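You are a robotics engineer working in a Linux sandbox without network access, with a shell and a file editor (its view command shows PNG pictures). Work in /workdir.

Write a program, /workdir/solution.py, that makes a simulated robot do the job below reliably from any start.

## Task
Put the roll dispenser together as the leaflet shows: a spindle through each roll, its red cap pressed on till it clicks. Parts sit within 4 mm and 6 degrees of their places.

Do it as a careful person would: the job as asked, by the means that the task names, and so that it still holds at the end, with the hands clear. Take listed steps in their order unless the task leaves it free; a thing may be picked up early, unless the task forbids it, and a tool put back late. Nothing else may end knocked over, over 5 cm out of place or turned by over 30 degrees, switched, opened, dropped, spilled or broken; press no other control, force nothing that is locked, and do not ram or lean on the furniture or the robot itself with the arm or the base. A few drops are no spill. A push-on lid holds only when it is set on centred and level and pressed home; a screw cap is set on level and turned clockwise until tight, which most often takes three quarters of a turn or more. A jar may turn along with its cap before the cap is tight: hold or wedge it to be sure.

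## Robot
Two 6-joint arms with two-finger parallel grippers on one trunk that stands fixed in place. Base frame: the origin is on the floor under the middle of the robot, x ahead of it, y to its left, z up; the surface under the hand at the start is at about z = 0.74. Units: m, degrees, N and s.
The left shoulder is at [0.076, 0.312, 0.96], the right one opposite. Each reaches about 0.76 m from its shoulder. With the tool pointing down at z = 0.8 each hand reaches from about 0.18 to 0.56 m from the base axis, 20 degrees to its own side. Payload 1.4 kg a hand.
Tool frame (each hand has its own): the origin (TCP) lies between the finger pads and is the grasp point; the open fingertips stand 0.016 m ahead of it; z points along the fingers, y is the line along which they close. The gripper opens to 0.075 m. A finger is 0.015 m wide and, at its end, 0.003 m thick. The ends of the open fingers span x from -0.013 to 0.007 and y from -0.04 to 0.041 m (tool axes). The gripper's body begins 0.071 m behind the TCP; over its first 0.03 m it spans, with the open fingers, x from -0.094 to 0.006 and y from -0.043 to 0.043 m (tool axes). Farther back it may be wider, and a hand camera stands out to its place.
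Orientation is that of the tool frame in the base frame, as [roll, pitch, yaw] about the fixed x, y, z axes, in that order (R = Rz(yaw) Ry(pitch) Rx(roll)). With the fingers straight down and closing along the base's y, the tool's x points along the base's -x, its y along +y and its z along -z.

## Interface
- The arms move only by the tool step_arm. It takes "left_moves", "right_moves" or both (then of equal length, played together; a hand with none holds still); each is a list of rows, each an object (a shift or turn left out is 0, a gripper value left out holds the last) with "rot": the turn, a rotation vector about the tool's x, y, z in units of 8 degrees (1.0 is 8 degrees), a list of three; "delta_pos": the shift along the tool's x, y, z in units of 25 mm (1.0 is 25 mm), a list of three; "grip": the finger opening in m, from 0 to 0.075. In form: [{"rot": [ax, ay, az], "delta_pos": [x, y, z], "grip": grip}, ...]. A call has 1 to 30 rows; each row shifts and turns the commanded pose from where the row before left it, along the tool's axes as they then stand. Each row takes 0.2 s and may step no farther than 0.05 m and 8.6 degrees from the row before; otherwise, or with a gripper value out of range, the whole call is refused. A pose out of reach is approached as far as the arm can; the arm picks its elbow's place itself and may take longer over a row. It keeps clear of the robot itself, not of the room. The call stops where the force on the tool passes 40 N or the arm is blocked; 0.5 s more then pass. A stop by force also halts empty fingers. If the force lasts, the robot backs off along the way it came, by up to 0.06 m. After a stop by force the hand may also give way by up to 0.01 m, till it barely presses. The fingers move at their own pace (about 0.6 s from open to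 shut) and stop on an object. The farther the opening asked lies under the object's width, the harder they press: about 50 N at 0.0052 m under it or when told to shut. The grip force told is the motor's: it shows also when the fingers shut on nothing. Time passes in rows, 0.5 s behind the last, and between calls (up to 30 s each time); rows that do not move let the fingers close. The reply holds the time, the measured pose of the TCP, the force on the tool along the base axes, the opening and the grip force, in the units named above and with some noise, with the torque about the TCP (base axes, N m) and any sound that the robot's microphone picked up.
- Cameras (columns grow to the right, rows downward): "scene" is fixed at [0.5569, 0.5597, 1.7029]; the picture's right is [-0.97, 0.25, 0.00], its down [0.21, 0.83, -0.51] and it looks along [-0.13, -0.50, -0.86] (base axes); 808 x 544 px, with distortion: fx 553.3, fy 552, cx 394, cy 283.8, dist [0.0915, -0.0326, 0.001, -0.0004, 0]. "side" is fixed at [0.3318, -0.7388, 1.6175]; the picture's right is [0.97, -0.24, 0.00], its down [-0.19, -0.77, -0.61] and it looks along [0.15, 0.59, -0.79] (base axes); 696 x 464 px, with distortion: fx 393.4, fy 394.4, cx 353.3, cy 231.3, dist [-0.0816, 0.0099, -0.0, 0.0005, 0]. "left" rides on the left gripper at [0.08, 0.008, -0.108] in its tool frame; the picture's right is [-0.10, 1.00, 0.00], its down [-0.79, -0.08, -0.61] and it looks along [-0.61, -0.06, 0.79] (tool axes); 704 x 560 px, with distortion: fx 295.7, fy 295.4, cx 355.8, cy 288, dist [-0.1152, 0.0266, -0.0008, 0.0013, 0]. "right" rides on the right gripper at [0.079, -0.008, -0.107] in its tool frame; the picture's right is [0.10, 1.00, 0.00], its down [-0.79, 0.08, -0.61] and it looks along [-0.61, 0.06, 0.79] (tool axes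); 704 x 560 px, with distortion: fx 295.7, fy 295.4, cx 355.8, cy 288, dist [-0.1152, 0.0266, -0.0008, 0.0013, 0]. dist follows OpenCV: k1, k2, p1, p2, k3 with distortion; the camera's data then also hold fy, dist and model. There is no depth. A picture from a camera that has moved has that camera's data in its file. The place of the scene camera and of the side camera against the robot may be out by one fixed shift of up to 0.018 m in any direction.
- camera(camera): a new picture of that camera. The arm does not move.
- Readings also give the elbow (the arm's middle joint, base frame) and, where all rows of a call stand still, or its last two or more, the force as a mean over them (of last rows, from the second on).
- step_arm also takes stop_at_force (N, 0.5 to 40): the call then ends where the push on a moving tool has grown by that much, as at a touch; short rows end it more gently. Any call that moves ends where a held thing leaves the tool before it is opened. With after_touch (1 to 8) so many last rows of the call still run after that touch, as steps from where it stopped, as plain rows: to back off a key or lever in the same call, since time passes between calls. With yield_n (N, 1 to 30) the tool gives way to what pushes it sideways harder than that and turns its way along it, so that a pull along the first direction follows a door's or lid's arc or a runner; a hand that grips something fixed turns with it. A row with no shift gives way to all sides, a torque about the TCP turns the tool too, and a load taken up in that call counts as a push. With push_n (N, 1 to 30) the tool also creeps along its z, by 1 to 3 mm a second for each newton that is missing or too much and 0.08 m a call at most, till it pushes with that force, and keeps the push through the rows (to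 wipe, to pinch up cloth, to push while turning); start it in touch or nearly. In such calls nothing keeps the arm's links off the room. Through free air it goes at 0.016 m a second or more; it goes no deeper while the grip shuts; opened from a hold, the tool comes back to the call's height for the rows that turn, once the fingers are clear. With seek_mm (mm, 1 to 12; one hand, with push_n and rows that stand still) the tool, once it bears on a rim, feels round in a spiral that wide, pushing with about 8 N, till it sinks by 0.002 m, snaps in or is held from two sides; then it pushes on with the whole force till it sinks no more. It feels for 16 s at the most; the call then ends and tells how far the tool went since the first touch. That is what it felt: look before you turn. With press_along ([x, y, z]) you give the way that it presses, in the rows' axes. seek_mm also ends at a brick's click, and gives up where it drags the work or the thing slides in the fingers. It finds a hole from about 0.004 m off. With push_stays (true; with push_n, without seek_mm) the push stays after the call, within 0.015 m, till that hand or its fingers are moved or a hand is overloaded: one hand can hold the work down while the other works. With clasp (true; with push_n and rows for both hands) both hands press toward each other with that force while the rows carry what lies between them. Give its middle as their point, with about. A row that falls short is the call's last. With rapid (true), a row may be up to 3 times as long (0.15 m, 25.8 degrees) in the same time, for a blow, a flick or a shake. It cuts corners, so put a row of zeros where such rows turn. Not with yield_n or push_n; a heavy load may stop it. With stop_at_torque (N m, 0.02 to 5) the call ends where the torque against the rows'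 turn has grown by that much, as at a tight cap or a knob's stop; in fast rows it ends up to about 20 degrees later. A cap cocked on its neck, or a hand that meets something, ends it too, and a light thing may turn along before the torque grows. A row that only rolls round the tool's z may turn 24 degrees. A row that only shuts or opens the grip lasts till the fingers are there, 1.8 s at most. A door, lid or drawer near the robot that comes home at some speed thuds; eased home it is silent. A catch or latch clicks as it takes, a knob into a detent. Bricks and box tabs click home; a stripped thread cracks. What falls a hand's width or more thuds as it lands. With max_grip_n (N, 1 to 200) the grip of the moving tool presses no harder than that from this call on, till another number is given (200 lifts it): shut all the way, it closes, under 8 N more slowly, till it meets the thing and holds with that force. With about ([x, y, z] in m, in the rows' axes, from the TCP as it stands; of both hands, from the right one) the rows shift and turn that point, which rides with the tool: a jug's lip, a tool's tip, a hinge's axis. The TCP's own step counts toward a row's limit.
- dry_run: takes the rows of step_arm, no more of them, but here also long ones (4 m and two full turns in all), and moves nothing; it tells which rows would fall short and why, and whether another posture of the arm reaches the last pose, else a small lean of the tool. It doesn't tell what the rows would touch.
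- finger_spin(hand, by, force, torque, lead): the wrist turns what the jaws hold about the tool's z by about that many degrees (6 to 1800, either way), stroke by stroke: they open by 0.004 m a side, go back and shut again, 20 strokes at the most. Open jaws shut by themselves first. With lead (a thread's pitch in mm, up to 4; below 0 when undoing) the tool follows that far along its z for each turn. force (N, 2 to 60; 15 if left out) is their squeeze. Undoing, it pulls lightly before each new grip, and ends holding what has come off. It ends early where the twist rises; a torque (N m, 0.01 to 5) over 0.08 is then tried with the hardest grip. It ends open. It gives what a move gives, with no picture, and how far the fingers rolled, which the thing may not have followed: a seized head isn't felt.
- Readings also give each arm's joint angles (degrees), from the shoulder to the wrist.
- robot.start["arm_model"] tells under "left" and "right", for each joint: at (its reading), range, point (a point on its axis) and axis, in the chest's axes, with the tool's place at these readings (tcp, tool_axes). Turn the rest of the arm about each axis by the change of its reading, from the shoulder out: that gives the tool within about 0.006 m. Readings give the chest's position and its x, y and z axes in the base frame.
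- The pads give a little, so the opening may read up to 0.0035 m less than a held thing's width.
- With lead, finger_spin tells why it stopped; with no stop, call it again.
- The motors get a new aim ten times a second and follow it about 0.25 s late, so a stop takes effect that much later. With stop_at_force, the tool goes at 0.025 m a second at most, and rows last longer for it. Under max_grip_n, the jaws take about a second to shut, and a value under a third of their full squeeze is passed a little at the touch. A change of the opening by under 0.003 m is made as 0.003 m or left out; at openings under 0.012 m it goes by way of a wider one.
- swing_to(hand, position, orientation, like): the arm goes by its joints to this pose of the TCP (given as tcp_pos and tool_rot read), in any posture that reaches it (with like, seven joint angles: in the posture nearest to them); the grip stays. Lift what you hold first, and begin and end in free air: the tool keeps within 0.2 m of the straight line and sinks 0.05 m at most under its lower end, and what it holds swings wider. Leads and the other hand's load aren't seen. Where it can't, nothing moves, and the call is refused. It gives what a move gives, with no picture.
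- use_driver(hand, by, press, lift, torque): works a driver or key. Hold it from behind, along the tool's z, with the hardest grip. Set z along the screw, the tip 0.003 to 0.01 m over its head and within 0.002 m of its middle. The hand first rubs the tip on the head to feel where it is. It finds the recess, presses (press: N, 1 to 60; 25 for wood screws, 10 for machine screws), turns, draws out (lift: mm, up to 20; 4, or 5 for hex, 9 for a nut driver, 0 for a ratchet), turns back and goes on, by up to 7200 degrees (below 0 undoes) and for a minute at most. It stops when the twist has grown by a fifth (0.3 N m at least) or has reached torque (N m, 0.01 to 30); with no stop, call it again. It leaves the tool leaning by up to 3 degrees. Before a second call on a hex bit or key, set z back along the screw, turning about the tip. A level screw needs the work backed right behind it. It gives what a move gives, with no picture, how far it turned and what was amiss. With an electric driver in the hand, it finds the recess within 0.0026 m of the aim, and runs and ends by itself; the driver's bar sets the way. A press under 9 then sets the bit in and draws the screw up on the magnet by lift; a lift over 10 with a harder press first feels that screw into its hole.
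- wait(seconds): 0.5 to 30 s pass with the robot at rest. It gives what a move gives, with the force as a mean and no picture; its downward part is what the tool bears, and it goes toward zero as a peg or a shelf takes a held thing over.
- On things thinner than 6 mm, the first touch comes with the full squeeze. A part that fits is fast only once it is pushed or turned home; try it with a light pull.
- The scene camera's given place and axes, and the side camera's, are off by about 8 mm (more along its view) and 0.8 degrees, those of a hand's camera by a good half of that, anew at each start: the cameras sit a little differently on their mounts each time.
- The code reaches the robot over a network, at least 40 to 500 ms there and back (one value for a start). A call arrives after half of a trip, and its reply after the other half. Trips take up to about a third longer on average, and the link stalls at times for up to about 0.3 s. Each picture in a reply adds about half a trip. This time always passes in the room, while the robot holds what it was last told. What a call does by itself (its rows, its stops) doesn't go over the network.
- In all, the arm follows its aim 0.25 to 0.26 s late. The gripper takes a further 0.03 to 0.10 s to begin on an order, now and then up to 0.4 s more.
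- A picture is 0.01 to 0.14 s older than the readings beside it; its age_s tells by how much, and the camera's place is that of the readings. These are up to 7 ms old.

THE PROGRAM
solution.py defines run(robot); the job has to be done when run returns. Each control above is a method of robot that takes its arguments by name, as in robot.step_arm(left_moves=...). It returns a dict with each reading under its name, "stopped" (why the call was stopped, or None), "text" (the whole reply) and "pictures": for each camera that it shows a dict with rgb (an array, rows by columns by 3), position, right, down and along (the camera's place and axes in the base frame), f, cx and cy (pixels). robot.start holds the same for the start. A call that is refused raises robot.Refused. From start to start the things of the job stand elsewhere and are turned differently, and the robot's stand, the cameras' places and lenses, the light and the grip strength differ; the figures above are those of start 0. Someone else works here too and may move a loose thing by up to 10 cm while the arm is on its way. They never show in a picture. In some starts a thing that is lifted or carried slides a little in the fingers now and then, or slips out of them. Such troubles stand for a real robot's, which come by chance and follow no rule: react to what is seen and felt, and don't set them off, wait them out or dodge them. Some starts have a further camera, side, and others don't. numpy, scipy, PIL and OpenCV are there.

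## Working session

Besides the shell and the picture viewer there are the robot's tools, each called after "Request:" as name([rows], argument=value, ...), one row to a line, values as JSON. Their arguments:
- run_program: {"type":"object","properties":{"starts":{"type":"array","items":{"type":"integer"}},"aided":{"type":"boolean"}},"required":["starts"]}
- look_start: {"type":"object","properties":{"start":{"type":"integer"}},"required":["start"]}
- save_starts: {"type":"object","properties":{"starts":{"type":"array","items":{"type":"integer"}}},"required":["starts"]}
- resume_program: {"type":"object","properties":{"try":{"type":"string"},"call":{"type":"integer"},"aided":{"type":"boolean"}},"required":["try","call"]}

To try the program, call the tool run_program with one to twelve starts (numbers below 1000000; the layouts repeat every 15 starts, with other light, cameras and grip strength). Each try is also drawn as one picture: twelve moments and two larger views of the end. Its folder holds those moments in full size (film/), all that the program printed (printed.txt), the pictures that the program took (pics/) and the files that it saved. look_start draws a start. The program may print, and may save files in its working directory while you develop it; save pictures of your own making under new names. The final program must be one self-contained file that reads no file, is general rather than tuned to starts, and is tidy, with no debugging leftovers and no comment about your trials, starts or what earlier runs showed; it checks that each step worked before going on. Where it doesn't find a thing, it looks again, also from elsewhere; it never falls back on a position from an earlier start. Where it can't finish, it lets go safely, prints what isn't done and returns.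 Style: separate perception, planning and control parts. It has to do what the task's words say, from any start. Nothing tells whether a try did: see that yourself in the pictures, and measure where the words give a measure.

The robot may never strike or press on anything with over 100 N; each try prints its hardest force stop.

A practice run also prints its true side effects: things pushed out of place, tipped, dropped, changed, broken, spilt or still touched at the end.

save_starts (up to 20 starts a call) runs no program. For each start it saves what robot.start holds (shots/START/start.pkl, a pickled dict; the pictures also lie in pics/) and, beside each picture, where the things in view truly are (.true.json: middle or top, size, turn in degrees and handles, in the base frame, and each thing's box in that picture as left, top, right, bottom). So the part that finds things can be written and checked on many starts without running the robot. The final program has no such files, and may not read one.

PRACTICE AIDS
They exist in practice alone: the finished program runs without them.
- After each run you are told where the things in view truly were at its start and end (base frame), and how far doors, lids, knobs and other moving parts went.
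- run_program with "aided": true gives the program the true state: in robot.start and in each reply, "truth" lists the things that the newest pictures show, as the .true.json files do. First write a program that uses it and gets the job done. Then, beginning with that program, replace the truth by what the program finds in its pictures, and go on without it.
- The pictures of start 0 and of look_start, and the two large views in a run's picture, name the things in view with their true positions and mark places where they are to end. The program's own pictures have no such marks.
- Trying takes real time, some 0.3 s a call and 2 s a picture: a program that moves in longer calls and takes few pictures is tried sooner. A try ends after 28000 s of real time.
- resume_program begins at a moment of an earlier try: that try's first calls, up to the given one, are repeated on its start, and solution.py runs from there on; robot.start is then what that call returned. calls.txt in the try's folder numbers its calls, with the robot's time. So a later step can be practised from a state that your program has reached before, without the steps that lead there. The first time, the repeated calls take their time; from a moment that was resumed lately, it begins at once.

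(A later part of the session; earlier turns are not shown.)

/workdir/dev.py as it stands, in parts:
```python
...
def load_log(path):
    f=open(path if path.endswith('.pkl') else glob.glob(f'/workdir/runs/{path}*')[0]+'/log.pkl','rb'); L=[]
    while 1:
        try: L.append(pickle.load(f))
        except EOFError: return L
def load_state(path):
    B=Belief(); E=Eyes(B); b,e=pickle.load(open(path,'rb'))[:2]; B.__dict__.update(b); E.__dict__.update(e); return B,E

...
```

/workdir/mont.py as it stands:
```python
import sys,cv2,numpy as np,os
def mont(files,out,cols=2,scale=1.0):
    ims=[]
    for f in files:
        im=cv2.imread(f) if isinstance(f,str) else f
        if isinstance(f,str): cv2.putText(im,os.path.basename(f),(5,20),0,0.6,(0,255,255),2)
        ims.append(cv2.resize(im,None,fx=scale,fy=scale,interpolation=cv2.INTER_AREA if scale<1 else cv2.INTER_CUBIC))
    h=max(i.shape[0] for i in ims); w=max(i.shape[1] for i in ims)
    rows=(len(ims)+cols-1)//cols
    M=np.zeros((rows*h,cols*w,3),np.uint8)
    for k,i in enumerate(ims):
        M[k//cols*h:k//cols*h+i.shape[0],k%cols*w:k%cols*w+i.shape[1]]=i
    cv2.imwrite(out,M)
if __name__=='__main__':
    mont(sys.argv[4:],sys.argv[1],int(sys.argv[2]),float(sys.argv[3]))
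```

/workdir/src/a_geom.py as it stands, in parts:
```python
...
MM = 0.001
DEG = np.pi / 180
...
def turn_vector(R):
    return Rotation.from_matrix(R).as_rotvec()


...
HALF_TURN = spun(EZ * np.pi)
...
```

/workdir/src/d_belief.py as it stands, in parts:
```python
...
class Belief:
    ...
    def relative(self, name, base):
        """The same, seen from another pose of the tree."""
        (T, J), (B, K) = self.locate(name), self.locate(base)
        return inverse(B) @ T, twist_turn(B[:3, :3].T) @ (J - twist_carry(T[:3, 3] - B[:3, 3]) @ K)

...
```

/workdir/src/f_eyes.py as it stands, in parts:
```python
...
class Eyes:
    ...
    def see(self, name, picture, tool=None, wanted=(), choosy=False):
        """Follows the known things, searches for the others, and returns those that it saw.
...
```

View /workdir/v/a.png

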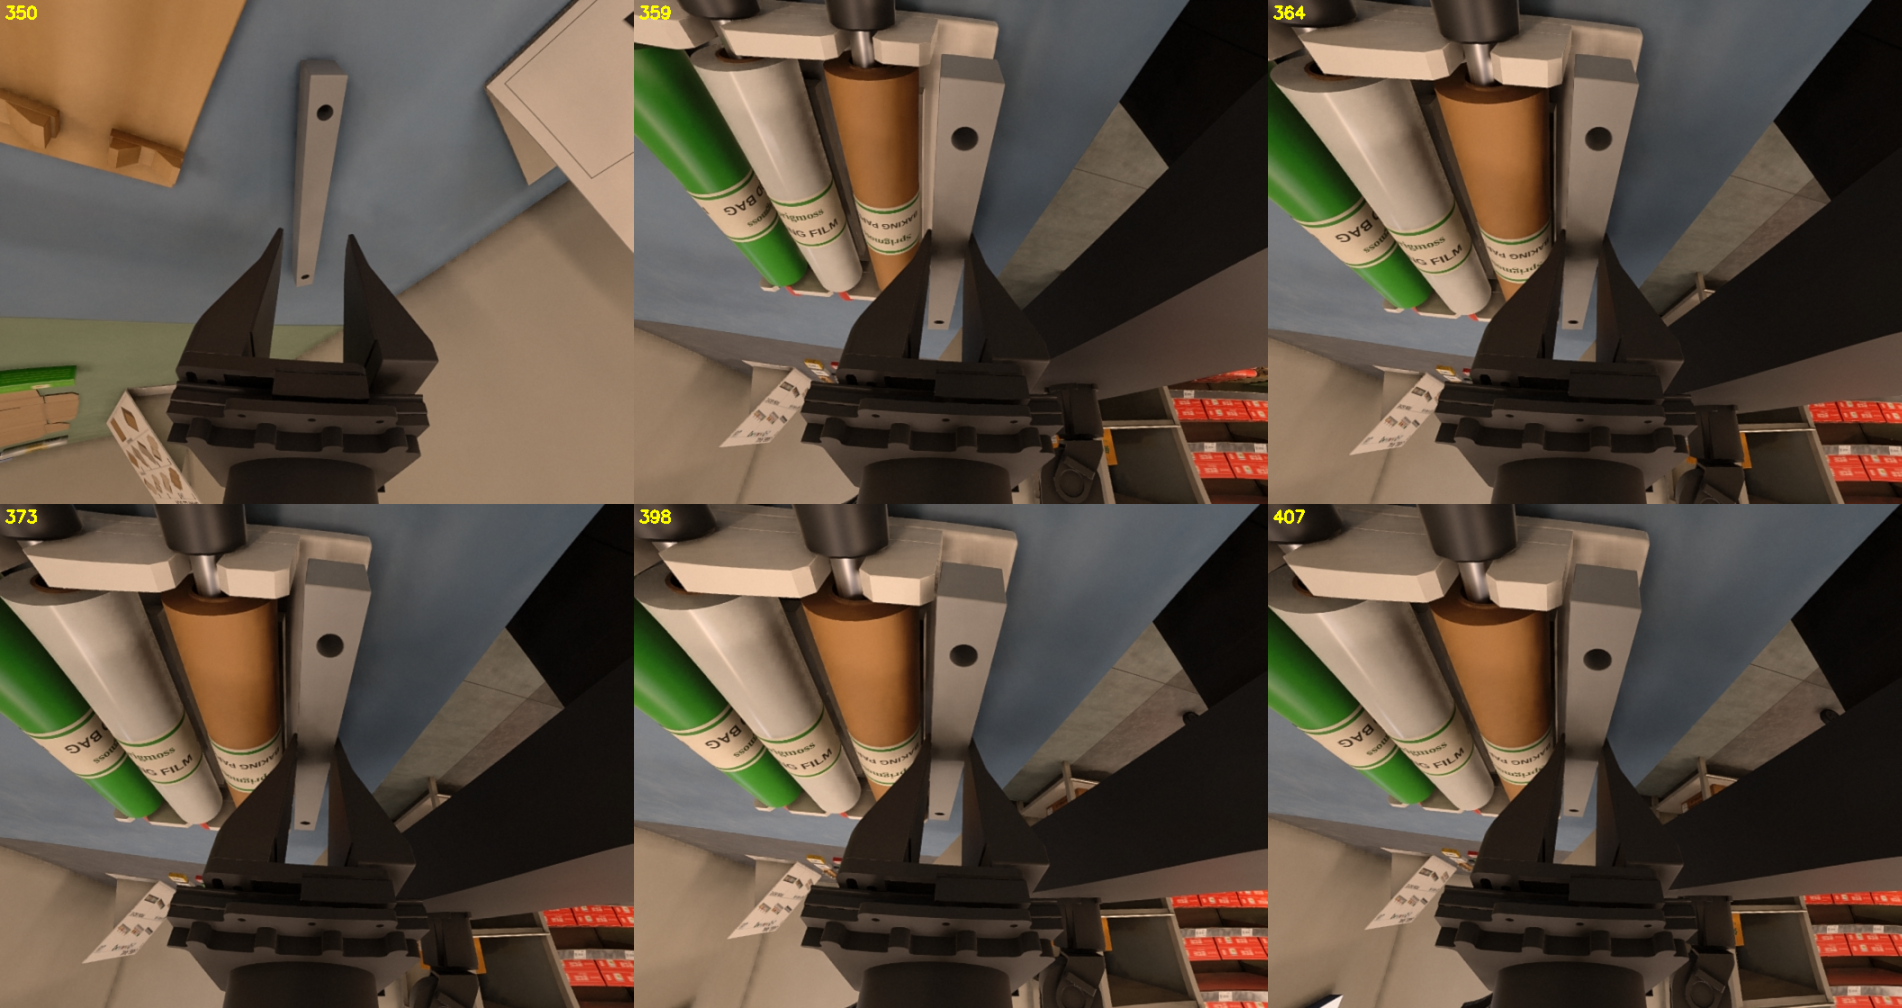

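```bash
cd /workdir && cat t75.py; cat > t98.py <<'E'
from dev import *
d='runs/039_start168'; L=load_log(d+'/log.pkl')
for call in (350,359,364,373,381,389,398,407,471,474):
    B,E=load_state(f'{d}/pre{call}.pkl'); n,kw,r=L[call]; E.see('right',r['pictures']['right'],None,())
    print(call,'bar in frame rot',turn_vector(B.relative('bar','frame')[0][:3,:3] @ (np.eye(3) if call<450 else HALF_TURN[:3,:3]))/DEG,'tool in bar',B.relative('right','bar')[0][:3,3]/MM, B.relative('right','bar')[0][:3,2],B.relative('right','frame')[0][:3,1])
    print('    ',[ (t['name'],t['centre'],t['yaw'],t.get('size')) for t in r['truth'] if t['name'] in ('guide bar','dispenser frame')])
for call in list(range(366,372))+list(range(375,380))+list(range(477,481)):
    r=L[call][2]
    if 'right_wrist_force' in r: print(call,r['right_tcp_pos'],r['right_tool_rot'],r['right_wrist_force'],r['right_ft_torque'],r['right_elbow'],r['right_joint angles'])
E
python3 t98.py; cat m0.txt m1.txt
```

```text
import pickle,sys,numpy as np
np.set_printoptions(precision=1,suppress=True,linewidth=200)
f=open(sys.argv[1]+'/log.pkl','rb');L=[]
while True:
    try:
        e=pickle.load(f); e[2].pop('pictures',None); L.append(e)
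    except EOFError:break
for c in range(int(sys.argv[2]),int(sys.argv[3])+1):
    n,kw,r=L[c]
    if n=='camera':continue
    print(c,n,'t%.1f'%r['time'],*[(h[0],np.array(r[h+'_tcp_pos'])*1000,np.delete(r[h+'_joint angles'],2),np.array(r[h+'_wrist_force'])) for h in('left','right')].__repr__().replace('array','').split(),(r['stopped'] or '')[:110],r.get('heard') or '')
350 bar in frame rot [  -0.3     0.11 -153.76] tool in bar [48.8  20.7  75.56] [-0.31 -0.3  -0.9 ] [-0.43  0.85  0.31]
     [('dispenser frame', [0.357, 0.123, 0.769], -82.0, [0.226, 0.208, 0.058]), ('guide bar', [0.683, -0.269, 0.751], -56.0, [0.22, 0.02, 0.022])]
359 bar in frame rot [ 0.42 -0.71 -0.09] tool in bar [27.94  0.28 17.62] [-0.31 -0.01 -0.95] [ 0. -1. -0.]
     [('dispenser frame', [0.357, 0.123, 0.769], -82.0, [0.226, 0.208, 0.058]), ('guide bar', [0.269, 0.108, 0.817], 97.0, [0.22, 0.02, 0.022])]
364 bar in frame rot [ 0.52 -0.01 -0.08] tool in bar [28.15  0.43 18.25] [-0.31 -0.01 -0.95] [ 0. -1. -0.]
     [('dispenser frame', [0.357, 0.123, 0.769], -82.0, [0.226, 0.208, 0.058]), ('guide bar', [0.27, 0.111, 0.79], 97.0, [0.22, 0.02, 0.022])]
373 bar in frame rot [ 0.73 -1.55 -0.39] tool in bar [28.55  0.52 18.55] [-0.33 -0.02 -0.94] [-0. -1.  0.]
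     [('dispenser frame', [0.357, 0.123, 0.769], -82.0, [0.226, 0.208, 0.058]), ('guide bar', [0.27, 0.109, 0.786], 97.0, [0.22, 0.02, 0.022])]
381 bar in frame rot [ 0.67 -1.31 -0.24] tool in bar [28.91  0.5  18.6 ] [-0.35 -0.01 -0.94] [-0. -1.  0.]
     [('dispenser frame', [0.357, 0.123, 0.769], -82.0, [0.226, 0.208, 0.058]), ('guide bar', [0.271, 0.108, 0.788], 97.0, [0.22, 0.02, 0.022])]
389 bar in frame rot [ 0.57 -1.6  -0.3 ] tool in bar [29.25  0.46 18.56] [-0.37 -0.01 -0.93] [-0. -1.  0.]
     [('dispenser frame', [0.357, 0.123, 0.769], -82.0, [0.226, 0.208, 0.058]), ('guide bar', [0.272, 0.112, 0.788], 97.0, [0.22, 0.02, 0.022])]
398 bar in frame rot [ 0.59 -1.28 -0.17] tool in bar [29.57  0.4  17.95] [-0.39 -0.01 -0.92] [ 0. -1.  0.]
     [('dispenser frame', [0.357, 0.123, 0.769], -82.0, [0.226, 0.208, 0.058]), ('guide bar', [0.273, 0.11, 0.788], 98.0, [0.22, 0.02, 0.022])]
407 bar in frame rot [ 1.14 -0.94 -0.3 ] tool in bar [30.27  0.32 17.5 ] [-0.4  -0.02 -0.91] [ 0.   -1.   -0.01]
     [('dispenser frame', [0.357, 0.123, 0.769], -82.0, [0.226, 0.208, 0.058]), ('guide bar', [0.271, 0.109, 0.787], 98.0, [0.22, 0.02, 0.022])]
471 bar in frame rot [-0.14  0.69  0.27] tool in bar [-0.07 -0.18 11.32] [-0.01  0.   -1.  ] [ 0. -1.  0.]
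     [('dispenser frame', [0.357, 0.123, 0.769], -82.0, [0.226, 0.208, 0.058]), ('guide bar', [0.267, 0.113, 0.817], -82.0, [0.22, 0.02, 0.022])]
474 bar in frame rot [-0.11 -0.12  0.34] tool in bar [-0.08 -0.37 11.77] [-0.01  0.   -1.  ] [ 0. -1.  0.]
     [('dispenser frame', [0.357, 0.123, 0.769], -82.0, [0.226, 0.208, 0.058]), ('guide bar', [0.268, 0.112, 0.79], -82.0, [0.22, 0.02, 0.022])]
366 [0.2668, 0.0988, 0.8128] [-177.8, 20.8, -82.7] [-1.4, -2.6, 0.4] [-0.05, -0.01, 0.02] [0.146, -0.1391, 1.1679] [61.9, 38.0, 0.0, 92.7, 30.9, 79.9, -33.4]
367 [0.2677, 0.1001, 0.814] [-177.7, 21.0, -82.7] [-2.4, -2.5, -0.5] [-0.04, 0.0, -0.05] [0.146, -0.1391, 1.1679] [61.9, 38.0, 0.0, 92.4, 30.9, 79.9, -33.3]
368 [0.2673, 0.099, 0.8134] [-177.8, 20.9, -82.7] [0.0, 0.9, -0.2] [0.0, 0.02, 0.0] [0.146, -0.1391, 1.1679] [61.9, 37.9, 0.0, 92.7, 30.9, 79.9, -33.3]
369 [0.2667, 0.1002, 0.8075] [-177.6, 21.2, -82.7] [-0.4, -2.5, 18.1] [-0.18, 0.17, 0.1] [0.1459, -0.1381, 1.167] [62.0, 38.4, 0.0, 93.4, 29.3, 79.9, -33.2]
370 [0.2665, 0.1007, 0.8075] [-177.6, 21.5, -82.7] [-2.0, -6.0, 18.7] [0.01, 0.16, 0.11] [0.1459, -0.1381, 1.167] [62.0, 38.3, 0.0, 93.6, 28.9, 79.8, -33.2]
371 [0.2675, 0.1045, 0.8077] [-177.5, 22.4, -82.9] [-1.3, -4.8, 16.7] [0.16, 0.18, 0.16] [0.1471, -0.137, 1.167] [61.9, 38.4, 0.0, 93.5, 28.0, 79.4, -32.8]
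375 [0.2686, 0.0983, 0.8155] [-177.5, 22.3, -82.5] [0.6, 2.3, -2.1] [-0.05, -0.02, -0.02] [0.1449, -0.1441, 1.1709] [61.4, 36.8, 0.0, 94.3, 29.1, 79.1, -33.6]
376 [0.2675, 0.0989, 0.8155] [-177.5, 22.3, -82.4] [0.9, 2.4, -0.8] [-0.07, -0.01, -0.01] [0.145, -0.1429, 1.1711] [61.6, 36.8, 0.0, 94.3, 29.1, 79.1, -33.6]
377 [0.2673, 0.1012, 0.8078] [-177.8, 22.6, -82.8] [-0.6, -3.1, 16.3] [-0.11, 0.13, 0.14] [0.147, -0.14, 1.168] [61.6, 37.9, 0.0, 94.5, 27.7, 78.9, -33.2]
378 [0.2671, 0.1022, 0.808] [-177.8, 23.1, -82.8] [-1.6, -5.0, 14.0] [0.14, 0.14, 0.13] [0.1471, -0.1398, 1.1689] [61.6, 37.8, 0.0, 94.7, 27.2, 78.6, -33.1]
379 [0.2684, 0.1057, 0.8078] [-177.4, 23.9, -82.8] [-1.1, -3.6, 13.3] [0.13, 0.11, 0.08] [0.1471, -0.1398, 1.1689] [61.6, 37.8, 0.0, 94.9, 26.0, 78.5, -33.0]
477 [0.2622, 0.1276, 0.8031] [-177.7, 2.6, -83.9] [1.6, 3.9, -0.9] [0.0, 0.01, 0.01] [0.1551, -0.0699, 1.092] [67.5, 60.1, 0.0, 54.3, 62.1, 90.8, -28.5]
478 [0.2622, 0.1268, 0.8039] [-177.8, 2.5, -83.7] [-1.0, -2.9, -0.5] [-0.03, 0.01, -0.01] [0.1551, -0.0699, 1.092] [67.5, 60.0, 0.0, 54.3, 62.4, 90.7, -28.8]
479 [0.2603, 0.1277, 0.7886] [-178.1, 2.4, -83.5] [0.1, -1.3, 0.7] [0.01, 0.02, 0.04] [0.1563, -0.067, 1.0872] [67.6, 61.3, 0.0, 55.4, 60.3, 90.5, -28.8]
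480 [0.2602, 0.1279, 0.7829] [-178.1, 2.5, -83.5] [-0.1, -1.4, 5.0] [0.49, 0.05, 0.05] [0.1559, -0.0659, 1.085] [67.6, 61.8, 0.0, 55.7, 59.4, 90.4, -28.8]
31 rest S.LRS.R...S. 6 | frame S...SD.RLLSD 8 | bar SD.RS.RR!LS. 8 | white roll SDL.SD..L.SD 8 | green roll S..RSD..LLSD 8 | brown roll SDL.SD....SD 7 | leaflet SD..SDRR..SD 8  
138 rest S...S..RR.. 4 | frame SDLRSDRRRLL 11 | bar SDL.SDRRRLL 10 | white roll SD.RSD..RL. 7 | green roll SDL..D...LL 6 | brown roll SD...D...LL 5 | leaflet SD..SD..R.L 6  
```

```bash
cd /workdir && cat src/h_work.py
```

```text
# ======================================================================================
# Planning: how each part is held, and where it goes
# ======================================================================================
SPINDLE_STOP, SPINDLE_HOME, SPINDLE_START, CAP_HOME, CAP_START = 0.002, 0.004, 0.258, -0.127, -0.152
BAR_SEAT = pose((0, PEG_ROW, PLATE_TOP + 0.011))
ABOVE = 0.05
# How far the fingers open where a part sits among the others on the frame.
ROLL_RELEASE, END_RELEASE, BAR_RELEASE = 0.053, 0.042, 0.026
Hold = namedtuple('Hold', 'width opening force')
HOLDS = {'frame': Hold(0.008, 0.03, 200), 'bar': Hold(0.02, 0.036, 200),
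         **dict.fromkeys(ROLLS, Hold(0.044, 0.058, 20)), **dict.fromkeys(SPINDLES + CAPS, Hold(0.027, 0.044, 200))}


def end_grasps(side, table):
    """Grasps of a knob or cap in which the fingers point toward the frame but stay off its wall."""
    poses = [grasp_pose(side * along * MM, side * pitch * DEG, flip, 0.006) for along, pitch, flip, _ in table]
    return Grasps(np.array(poses), np.array(table)[:, 3])


def wall_grasps():
    """The frame is drawn by the tooth of a wall that is nearest to its middle."""
    grasps = grasps_of([0], range(-30, 31, 10), 0.0)
    teeth = [pose((side * 0.109, -0.008, 0.04), turn(EZ * np.pi / 2)) for side in (1, -1)]
    return Grasps(np.vstack([tooth @ grasps.poses for tooth in teeth]), np.tile(grasps.costs, 2))


KNOB_GRASPS = end_grasps(1, [(125.5, 25, 0, 0), (130, 33, 1, 0.3), (124.5, 16, 0, 0.2), (128, 40, 1, 0.6),
                             (124, 6, 0, 0.5), (124.5, -5, 0, 0.9), (126.5, 33, 0, 1)])
CAP_GRASPS = end_grasps(-1, [(2, 33, 1, 0), (6, 33, 0, 0.3), (1.5, 22, 1, 0.3), (4, 40, 0, 0.6),
                             (1.5, 10, 1, 0.7), (1.5, -2, 1, 1.2), (2.5, 42, 1, 1.3)])
# The hands and grasps that fit a part, and the wider choice of grasps that serves to shift it.
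FITTING = {'frame': (HANDS, wall_grasps()), 'bar': (HANDS, grasps_of((-25, 0, 25), range(-27, 28, 9), 0.012)),
           **dict.fromkeys(ROLLS, (HANDS, grasps_of(range(-30, 31, 15), range(-36, 37, 9), 0.008))),
           **dict.fromkeys(SPINDLES, (['right'], KNOB_GRASPS)), **dict.fromkeys(CAPS, (['left'], CAP_GRASPS))}
SHIFTING = {'bar': grasps_of(range(-80, 81, 20), range(-45, 46, 9), 0.009, 40),
            **dict.fromkeys(ROLLS, grasps_of(range(-80, 81, 20), range(-45, 46, 9), 0.008)),
            **dict.fromkeys(SPINDLES, grasps_of([123], range(-36, 37, 9), 0.006, 200)),
            **dict.fromkeys(CAPS, grasps_of([0], range(-45, 46, 9), 0.006))}
# A cap on end and the bar on its side are set down aslant, so that they topple as the fingers open. The bar is
# held by its very top and pressed onto its edge, for it would roll back over a fingertip that is in between.
Tipping = namedtuple('Tipping', 'grasps tilt opening press')
CAP_TIPPING = Tipping(grasps_of([0], (-60, -55, -50, 50, 55, 60), 0.006), EY * 27 * DEG, 0.036, 0.002)
TIPPING = {'bar': Tipping(grasps_of((-25, 0, 25), range(-27, 28, 9), 0.017), EX * 61 * DEG, 0.026, 0.008),
           **dict.fromkeys(CAPS, CAP_TIPPING)}


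def spindle_pose(cradle, x, knob_up, tip_up):
    """A spindle's pose in the frame's own axes, with its two ends so much above a cradle's axis."""
    slope = (knob_up - tip_up) / (KNOB_FACE + SPINDLE_HALF)
    return on_axis(cradle, x, tip_up + slope * SPINDLE_HALF) @ spun(EY * -slope)


def with_tip_moved(spindle, shift):
    """A spindle's pose, swung about its knob."""
    knob = apply(spindle, EX * KNOB_FACE)
    return pose(knob) @ spun(np.cross(shift, EX) / (KNOB_FACE + SPINDLE_HALF)) @ pose(-knob) @ spindle


def is_upset(belief, name):
    """Whether a cap stands on end, or the bar lies on its side."""
    return name in TIPPING and belief.parent[name] is None and abs(belief.pose(name)[2, int(name == 'bar')]) > 0.75


def pick_station(belief, name):
    """Where a thing lies now; the bar can be taken a little askew, as the jaws then square it."""
    most_lean = 0 if name == 'frame' else 18 if name == 'bar' else 180 if is_upset(belief, name) else 42
    cramped = name in ROLLS and (belief.parent[name] == 'frame' or name in belief.fallen)
    opening = ROLL_RELEASE if cramped else HOLDS[name].opening
    lifts = (0,) if most_lean == 0 else (0, 3, 6, 9) if name in ROLLS else (0, 3, 6) if name == 'bar' else (0, 2, 4)
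    return round_station([[levelled(belief.pose(name))]], [0], opening, (), most_lean, lifts)


def seat_station(belief, name, seat):
    """A roll or the bar is lowered onto its seat in the frame, either way round, unless it is upset."""
    places = [belief.pose('frame') @ seat @ way_round for way_round in BOTH_WAYS]
    opening, most_lean = (BAR_RELEASE, 0) if name == 'bar' else (ROLL_RELEASE, 42)
    costs = np.full(2, np.inf if is_upset(belief, name) else 0)
    return round_station([[T, shifted(T, EZ * ABOVE)] for T in places], costs, opening, (name,), most_lean)


# A spindle's way, from home back to where it sets out: its x, and how far its tip rides above the axis.
# The tip enters the near slot high, sinks to its bottom to meet the roll's core, and rises for the far slot.
LANE_STOPS = np.array([(4, 0.5), (13, 4), (22, 5.5), (41, 5.5), (110, 3), (170, 1), (213, -1),
                       (227, -2), (239, -2.5), (239, 8.5), (258, 8.5)]) * MM
Lane = namedtuple('Lane', 'home past_far_slot in_far_slot before_far_slot deep midway '
                          'entered at_core sunk in_slot start raised')


def lane_station(belief, name, cradle):
    """The poses of that way; the knob rides high where it has to."""
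    frame, rows, costs = belief.pose('frame'), [], []
    space = Space(belief, 'right', (name, 'frame', *ROLLS))
    for rise in (0, 1, 2):
        knob_ups = np.interp(LANE_STOPS[:, 0], (0.01, 0.04, 0.16), (0.001, 0.002 + 0.002 * rise, 0.002 + 0.007 * rise))
        row = [frame @ spindle_pose(cradle, x, knob_up, tip_up) for (x, tip_up), knob_up in zip(LANE_STOPS, knob_ups)]
        rows.append(row + [shifted(row[-1], EZ * 0.035)])
        costs.append(0.3 * rise + narrowness(space.gaps(row, thing_skin(belief.shapes[name])).min()))
    return round_station(rows, costs, END_RELEASE, (name,), 30)


def cap_station(belief, name, cradle):
    stops = (CAP_HOME, 0), (CAP_START, 0), (CAP_START, 0.03)
    places = [belief.pose('frame') @ on_axis(cradle, x, up) for x, up in stops]
    return round_station([places], [0], END_RELEASE, (name, belief.seated(SPINDLES, cradle)), 30)


def plan_hook(belief, name):
    """A hand, and the two poses between which its shut fingers draw a thing nearer."""
    T, (half, radius, _) = levelled(belief.pose(name)), belief.shapes[name].high / MM
    if T[:2, 1] @ (T[:2, 3] - shoulder('left' if T[1, 3] > 0 else 'right')[:2]) < 0:
        T = T @ HALF_TURN
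    alongs = (-70, 0, 70) if half > 70 else [0]
    table = lattice(alongs, radius + np.arange(8, 33, 4), (-6, -2, 2, 5), range(20, 56, 5), (0, 15, 165, 180, 195, 345))
    poses = [pose(np.array([x, y, z]) * MM) @ pose(R=turn(EX * lean * DEG) @ turn(EZ * spin * DEG) @ TOOL_DOWN)
             @ pose(EZ * -0.016) for x, y, z, lean, spin in table]
    clear = Space(belief, 'right').hand_gaps(T @ poses, 0.0, far=0.008) > 2 * MM
    grasps = Grasps(np.array(poses)[clear], (table[:, 1] / 20 + table[:, 2] / 4 + table[:, 3] / 30)[clear])
    row = [T @ pose(EY * -way) for way in (0, 0.04, 0.075)]
    choice = choose_grasp(belief, HANDS, grasps, [Station(np.array([row]), np.zeros(1), 0.0, (name,))])
    return choice and (choice.hand, row[0] @ choice.grasp, row[-1] @ choice.grasp)


# ======================================================================================
# Planning: room to work in
# ======================================================================================
# Areas in the frame's own axes (middle, half size): under the frame, at the spindles' way in,
# along all of their lane, and where the caps are pressed on.
FOOTPRINT = (0.0, 0.0), (0.113, 0.104)
GATE = (0.143, 0.016), (0.03, 0.088)
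LANE = (0.265, 0.016), (0.152, 0.088)
CAP_SIDE = (-0.185, 0.016), (0.075, 0.088)
LEANS = (-22, -11, 0, 11, 22)
Slide = namedtuple('Slide', 'cost way in_the_way')


def outside(areas, sites, points):
    """How far points stay outside the areas of a frame at one site or at many."""
    local = (points[..., :2] - sites[..., None, :2, 3]) @ sites[..., :2, :2]
    return np.min([(np.abs(local - middle) - half).max(-1) for middle, half in areas], 0)


def inside_table(belief, points):
    low, high = belief.table_top
    return np.minimum(points[..., :2] - low, high - points[..., :2]).min(-1)


def ground_plan(belief, names):
    skins = [apply(belief.pose(name), thing_skin(belief.shapes[name])) for name in names]
    points = np.vstack([*skins, np.zeros((1, 3))])
    points = points[points[:, 2] < TABLE + 0.12]
    return points[np.unique(np.round(points[:, :2] / 0.012), axis=0, return_index=True)[1]]


def lying_about(belief, names):
    return [name for name in names if belief.knows(name) and belief.parent[name] is None]


def fixtures(belief):
    """What stays where it is: the leaflet, the rest and the spindles on it."""
    return lying_about(belief, ('leaflet', 'rest')) + belief.children('rest')


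def frame_gaps(belief, sites, names):
    """How far the things stay from a frame at each of the sites."""
    return outside([FOOTPRINT], sites, ground_plan(belief, names)).min(-1)


def edge_gaps(belief, sites):
    """How far its corners stay inside the table's edge and in front of the robot's platform."""
    corners = lattice((-1, 1), (-1, 1), [0]) * (*FOOTPRINT[1], 0)
    corners = np.swapaxes(sites[..., :3, :3] @ corners.T + sites[..., :3, 3:], -1, -2)
    return np.minimum(inside_table(belief, corners) + 0.025, corners[..., 0] - 0.165).min(-1)


def in_lanes(belief, sites, name):
    """Whether a thing lies where the spindles or the caps come in."""
    return (outside([LANE, CAP_SIDE], sites, ground_plan(belief, [name])).min(-1) < 0.015) & (name not in ROLLS)


def loose_things(belief):
    return lying_about(belief, (*ROLLS, *SPINDLES, *CAPS, 'bar'))


def rooms_along(belief, hands, rows, grasps, leans=LEANS):
    """The joints' least room along rows of poses, for each hand and grasp, at the lean that suits it best."""
    tools = np.array([[spun(EX * lean * DEG) @ grasp for grasp in grasps] for lean in leans])
    slant = 18 * DEG * (1 + tools[:, :, 2, 2])
    return np.concatenate([(belief.joints_for(hand, rows[..., None, None, :, :] @ tools)[1].min(-3) - slant).max(-2)
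                           for hand in hands], -1)


def fitting_rooms(belief, name, sites):
    """The same for fitting a part: by site of the frame, by cradle that it may go to, and by hand and grasp."""
    if name in SPINDLES + CAPS:
        stops = [(x, 0.01) for x in ((CAP_HOME, CAP_START) if name in CAPS else (SPINDLE_HOME, 0.09, 0.18))]
        stops += [(SPINDLE_START + 0.01, 0.04)] * (name in SPINDLES)
        rows = [[on_axis(cradle, x, up) for x, up in stops] for cradle in (0, 2)]
    else:
        seat = BAR_SEAT if name == 'bar' else on_axis(ROLLS.index(name))
        rows = [[seat, shifted(seat, EZ * HOVER)]]
    hands, grasps = FITTING[name]
    leans = LEANS if name in SPINDLES + CAPS else [0]
    return rooms_along(belief, hands, sites[:, None, None] @ rows, usual_grasps(grasps), leans)


def work_costs(belief, sites):
    """How near to their limits the joints come at each site of the frame, and how many parts need two grasps."""
    rooms, costs = [], np.zeros(len(sites))
    for names in (SPINDLES, CAPS, ['bar'], ROLLS[:1]):
        hands, grasps = FITTING[names[0]]
        fits = fitting_rooms(belief, names[0], sites)
        rooms.append(fits.max(2).min(1))
        for name in filter(belief.knows, names):
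            picks = rooms_along(belief, hands, belief.pose(name)[None], usual_grasps(grasps))
            costs += 0.8 * ramp(np.minimum(fits, picks).max(2), 7 * DEG, 0).mean(1)
    room = np.min(rooms, 0)
    return np.where(room > DEG, costs + 4 * ramp(room, 14 * DEG, DEG) ** 2, np.inf)


def site_costs(belief, sites):
    """What speaks against doing the job at each site: the table's edge, fixtures, and the arms' reach."""
    fixed = ground_plan(belief, fixtures(belief))
    gap, gate, lane = (outside(areas, sites, fixed).min(1) for areas in ([FOOTPRINT], [GATE, CAP_SIDE], [LANE]))
    gap = np.minimum(gap, edge_gaps(belief, sites))
    costs = 3 * ramp(gap, 0.045, 0.015) ** 2 + 3 * ramp(gate, 0.05, 0.0) ** 2 + ramp(lane, 0.025, 0.0)
    costs[(gap < 0.015) | (gate < 0)] = np.inf
    for batch in np.array_split(np.flatnonzero(np.isfinite(costs)), 10):
        costs[batch] += work_costs(belief, sites[batch])
    return costs + 0.3 * sum(in_lanes(belief, sites, name) for name in loose_things(belief))


def plan_slide(belief, site):
    """The best way to slide the frame to a site, round a corner if need be, and what has to be shifted first."""
    start = belief.pose('frame')
    short = wrap(heading(site) - heading(start))
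    angles = [short] + [short - np.copysign(2 * np.pi, short)] * bool(abs(short) > 120 * DEG)
    table = lattice(*[np.arange(-3, 4) * 0.035] * 2, (0.05, 0.5, 0.95), angles)
    corners = np.c_[(start[:2, 3] + site[:2, 3]) / 2 + table[:, :2], table[:, 2] * table[:, 3]]
    ends = np.c_[np.tile(site[:2, 3], (len(table), 1)), table[:, 3]]
    states = np.concatenate([np.linspace(np.r_[start[:2, 3], 0], corners, 11), np.linspace(corners, ends, 11)[1:]])
    ways = flat_pose(states[..., 0], states[..., 1], TABLE, heading(start) + states[..., 2])

    def judged(gaps, least):
        return (gaps < min(gaps[0, 0] - 3 * MM, least)).any(0), 2 * (ramp(gaps, 0.035, 0.01) ** 2).mean(0)
    blocked, costs = judged(np.minimum(frame_gaps(belief, ways, fixtures(belief)), edge_gaps(belief, ways)), 0.014)
    costs += np.where(blocked, np.inf, 1.5 * norm(np.diff(states, axis=0) * (1, 1, 0.1), axis=2).sum(0))
    hits = {}
    for name in loose_things(belief):
        hits[name], tight = judged(frame_gaps(belief, ways, [name]), 0.02)
        costs += np.where(hits[name], 0.7, tight)
    best = np.argmin(costs)
    return Slide(costs[best], ways[:, best], [name for name in hits if hits[name][best]])


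def slide_station(slide):
    """All of a slide or, where no one grasp can follow it that far, its first part."""
    rows = [slide.way[np.linspace(last, 0, 21).round().astype(int)] for last in (20, 15, 11, 7)]
    costs = np.array([0, 3, 3.5, 4]) + (0 if np.isfinite(slide.cost) else np.inf)
    return Station(np.array(rows), costs, HOLDS['frame'].opening, ('frame', *slide.in_the_way))


def choose_site(belief):
    """Where the frame had best stand, so that one hand can work at each of its ends."""
    now = belief.pose('frame')
    x, y, yaw = lattice(range(320, 531, 15), range(-260, 381, 20), range(-120, -59, 6)).T
    sites = np.vstack([[now], flat_pose(x * MM, y * MM, TABLE, yaw * DEG)])
    costs = site_costs(belief, sites)
    guesses = costs + 1.5 * norm(sites[:, :2, 3] - now[:2, 3], axis=1)
    guesses += 0.7 * sum(frame_gaps(belief, sites, [name]) < 0.02 for name in loose_things(belief))
    tried, best = [], (costs[0] - 0.4, now)
    for k in np.argsort(guesses):
        if guesses[k] >= best[0] or len(tried) > 15:
            break
        if all(norm(sites[k, :2, 3] - place) > 0.025 for place in tried):
            tried.append(sites[k, :2, 3])
            slide = plan_slide(belief, sites[k])
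            stations = [pick_station(belief, 'frame')._replace(skip=slide.in_the_way), slide_station(slide)]
            if costs[k] + slide.cost < best[0] and choose_grasp(belief, *FITTING['frame'], stations):
                best = costs[k] + slide.cost, sites[k]
    return best[1]


def free_spots(belief, name, sites):
    """Poses of a thing on the table that are clear of the work at the frame's sites, and their room."""
    shape = belief.shapes[name]
    x, y, yaw = lattice(range(250, 581, 30), range(-600, 601, 30), range(0, 360, 30)).T
    spots = flat_pose(x * MM, y * MM, 0, yaw * DEG) @ stance(name)
    axis = spots[:, None, :3, 3] + spots[:, None, :3, 0] * np.linspace(shape.low[0], shape.high[0], 9)[:, None]
    others = [other for other in belief.known() if other != name and belief.parent[other] not in HANDS]
    taken = cKDTree(ground_plan(belief, others)[:, :2])
    gaps = [taken.query(axis[..., :2])[0], inside_table(belief, axis) - 0.01, axis[..., 0] - 0.18]
    gaps += [outside([FOOTPRINT], site, axis) - 0.015 for site in sites]
    for area, parts in ((LANE, SPINDLES), (GATE, CAPS), (CAP_SIDE, CAPS)):
        if name not in ROLLS and any(belief.parent.get(part) != 'frame' for part in parts):
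            gaps.append(outside([area], sites[-1], axis))
    gap = np.min(gaps, (0, 2)) - shape.high[1]
    return spots[gap > 0.024], gap[gap > 0.024]


def spot_station(belief, name, sites, targets=()):
    """The best free spots to which a thing can be brought, and from which it can go on to the frame.

    The frame is to stand at the last of the sites; the targets, where known, are the thing's stations there.
    """
    def linked(hands, grasps, elsewhere):
        rooms = [rooms_along(belief, hands, spots[:, None], backed(grasps, way), [0]) for way in (0, HOVER)]
        return np.min(rooms, 0) - 5 * np.maximum(min(elsewhere.max(), 7 * DEG) - elsewhere, 0)
    now, (spots, gap) = belief.pose(name), free_spots(belief, name, sites)
    if belief.parent[name] in HANDS:
        there = linked([belief.parent[name]], upright_grasp(belief.local[name])[None], np.zeros(1))
    else:
        grasps = usual_grasps(SHIFTING[name])
        there = linked(HANDS, grasps, rooms_along(belief, HANDS, levelled(now)[None], grasps))
    hands, grasps = FITTING[name][0], usual_grasps(FITTING[name][1])
    fits = fitting_rooms(belief, name, sites[-1][None])[0].min(0)
    if targets:
        choices = [choose_grasp(belief, [hand], one_grasp(grasp), targets) for hand in hands for grasp in grasps]
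        fits = np.array([(8 - choice.cost if choice else -20) * DEG for choice in choices])
    onward = linked(hands, grasps, fits)
    way = norm(spots[:, :2, 3] - now[:2, 3], axis=1)
    costs = 2 * ramp(gap, 0.06, 0.024) ** 2 + 1.5 * way + 3 * (way < 0.06) * (spots[:, :3, 0] @ now[:3, 0] > 0.9)
    costs += 2 * ramp(onward.max(1), 14 * DEG, 0) ** 2 + 10 * ramp(onward.max(1), 2 * DEG, -30 * DEG)
    order = np.argsort(costs + 12 * ramp(there.max(1), 6 * DEG, -10 * DEG))
    yaws = np.arctan2(spots[order, 1, 0], spots[order, 0, 0]).round(2)
    best = order[sorted({*range(16), *(k for yaw in set(yaws) for k in np.flatnonzero(yaws == yaw)[:2])})]
    costs = [costs[k] + onward_cost(belief, name, spots[k], targets) for k in best]
    rows = [[spots[k], shifted(spots[k], EZ * ABOVE)] for k in best]
    lifts = (0, 4, 8, 14, 22) if belief.parent[name] in HANDS else (0,)
    return round_station(rows, costs, HOLDS[name].opening, (name,), 0 if name == 'bar' else 18, lifts)


def onward_cost(belief, name, spot, targets):
    """What it would cost to take a thing up at a spot for fitting."""
    before = belief.snapshot()
    belief.put(name, None, spot, lying(3, 2))
    choice = choose_grasp(belief, *FITTING[name], [pick_station(belief, name), *targets])
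    belief.restore(before)
    return choice.cost if choice else 10


def tipping_station(belief, name):
    """Free spots at which an upset thing is set down on an edge."""
    _, tilt, opening, _ = TIPPING[name]
    spots, gaps = free_spots(belief, name, [belief.pose('frame')])
    costs = 2 * ramp(gaps, 0.07, 0.024) ** 2 + 3 * norm(spots[:, :2, 3] - belief.pose(name)[:2, 3], axis=1)
    places = np.concatenate([shifted(spots, EZ * 0.006) @ spun(way * tilt) for way in (1, -1)])
    return Station(np.stack([places, shifted(places, EZ * ABOVE)], 1), np.tile(costs, 2), opening, (name,))
```

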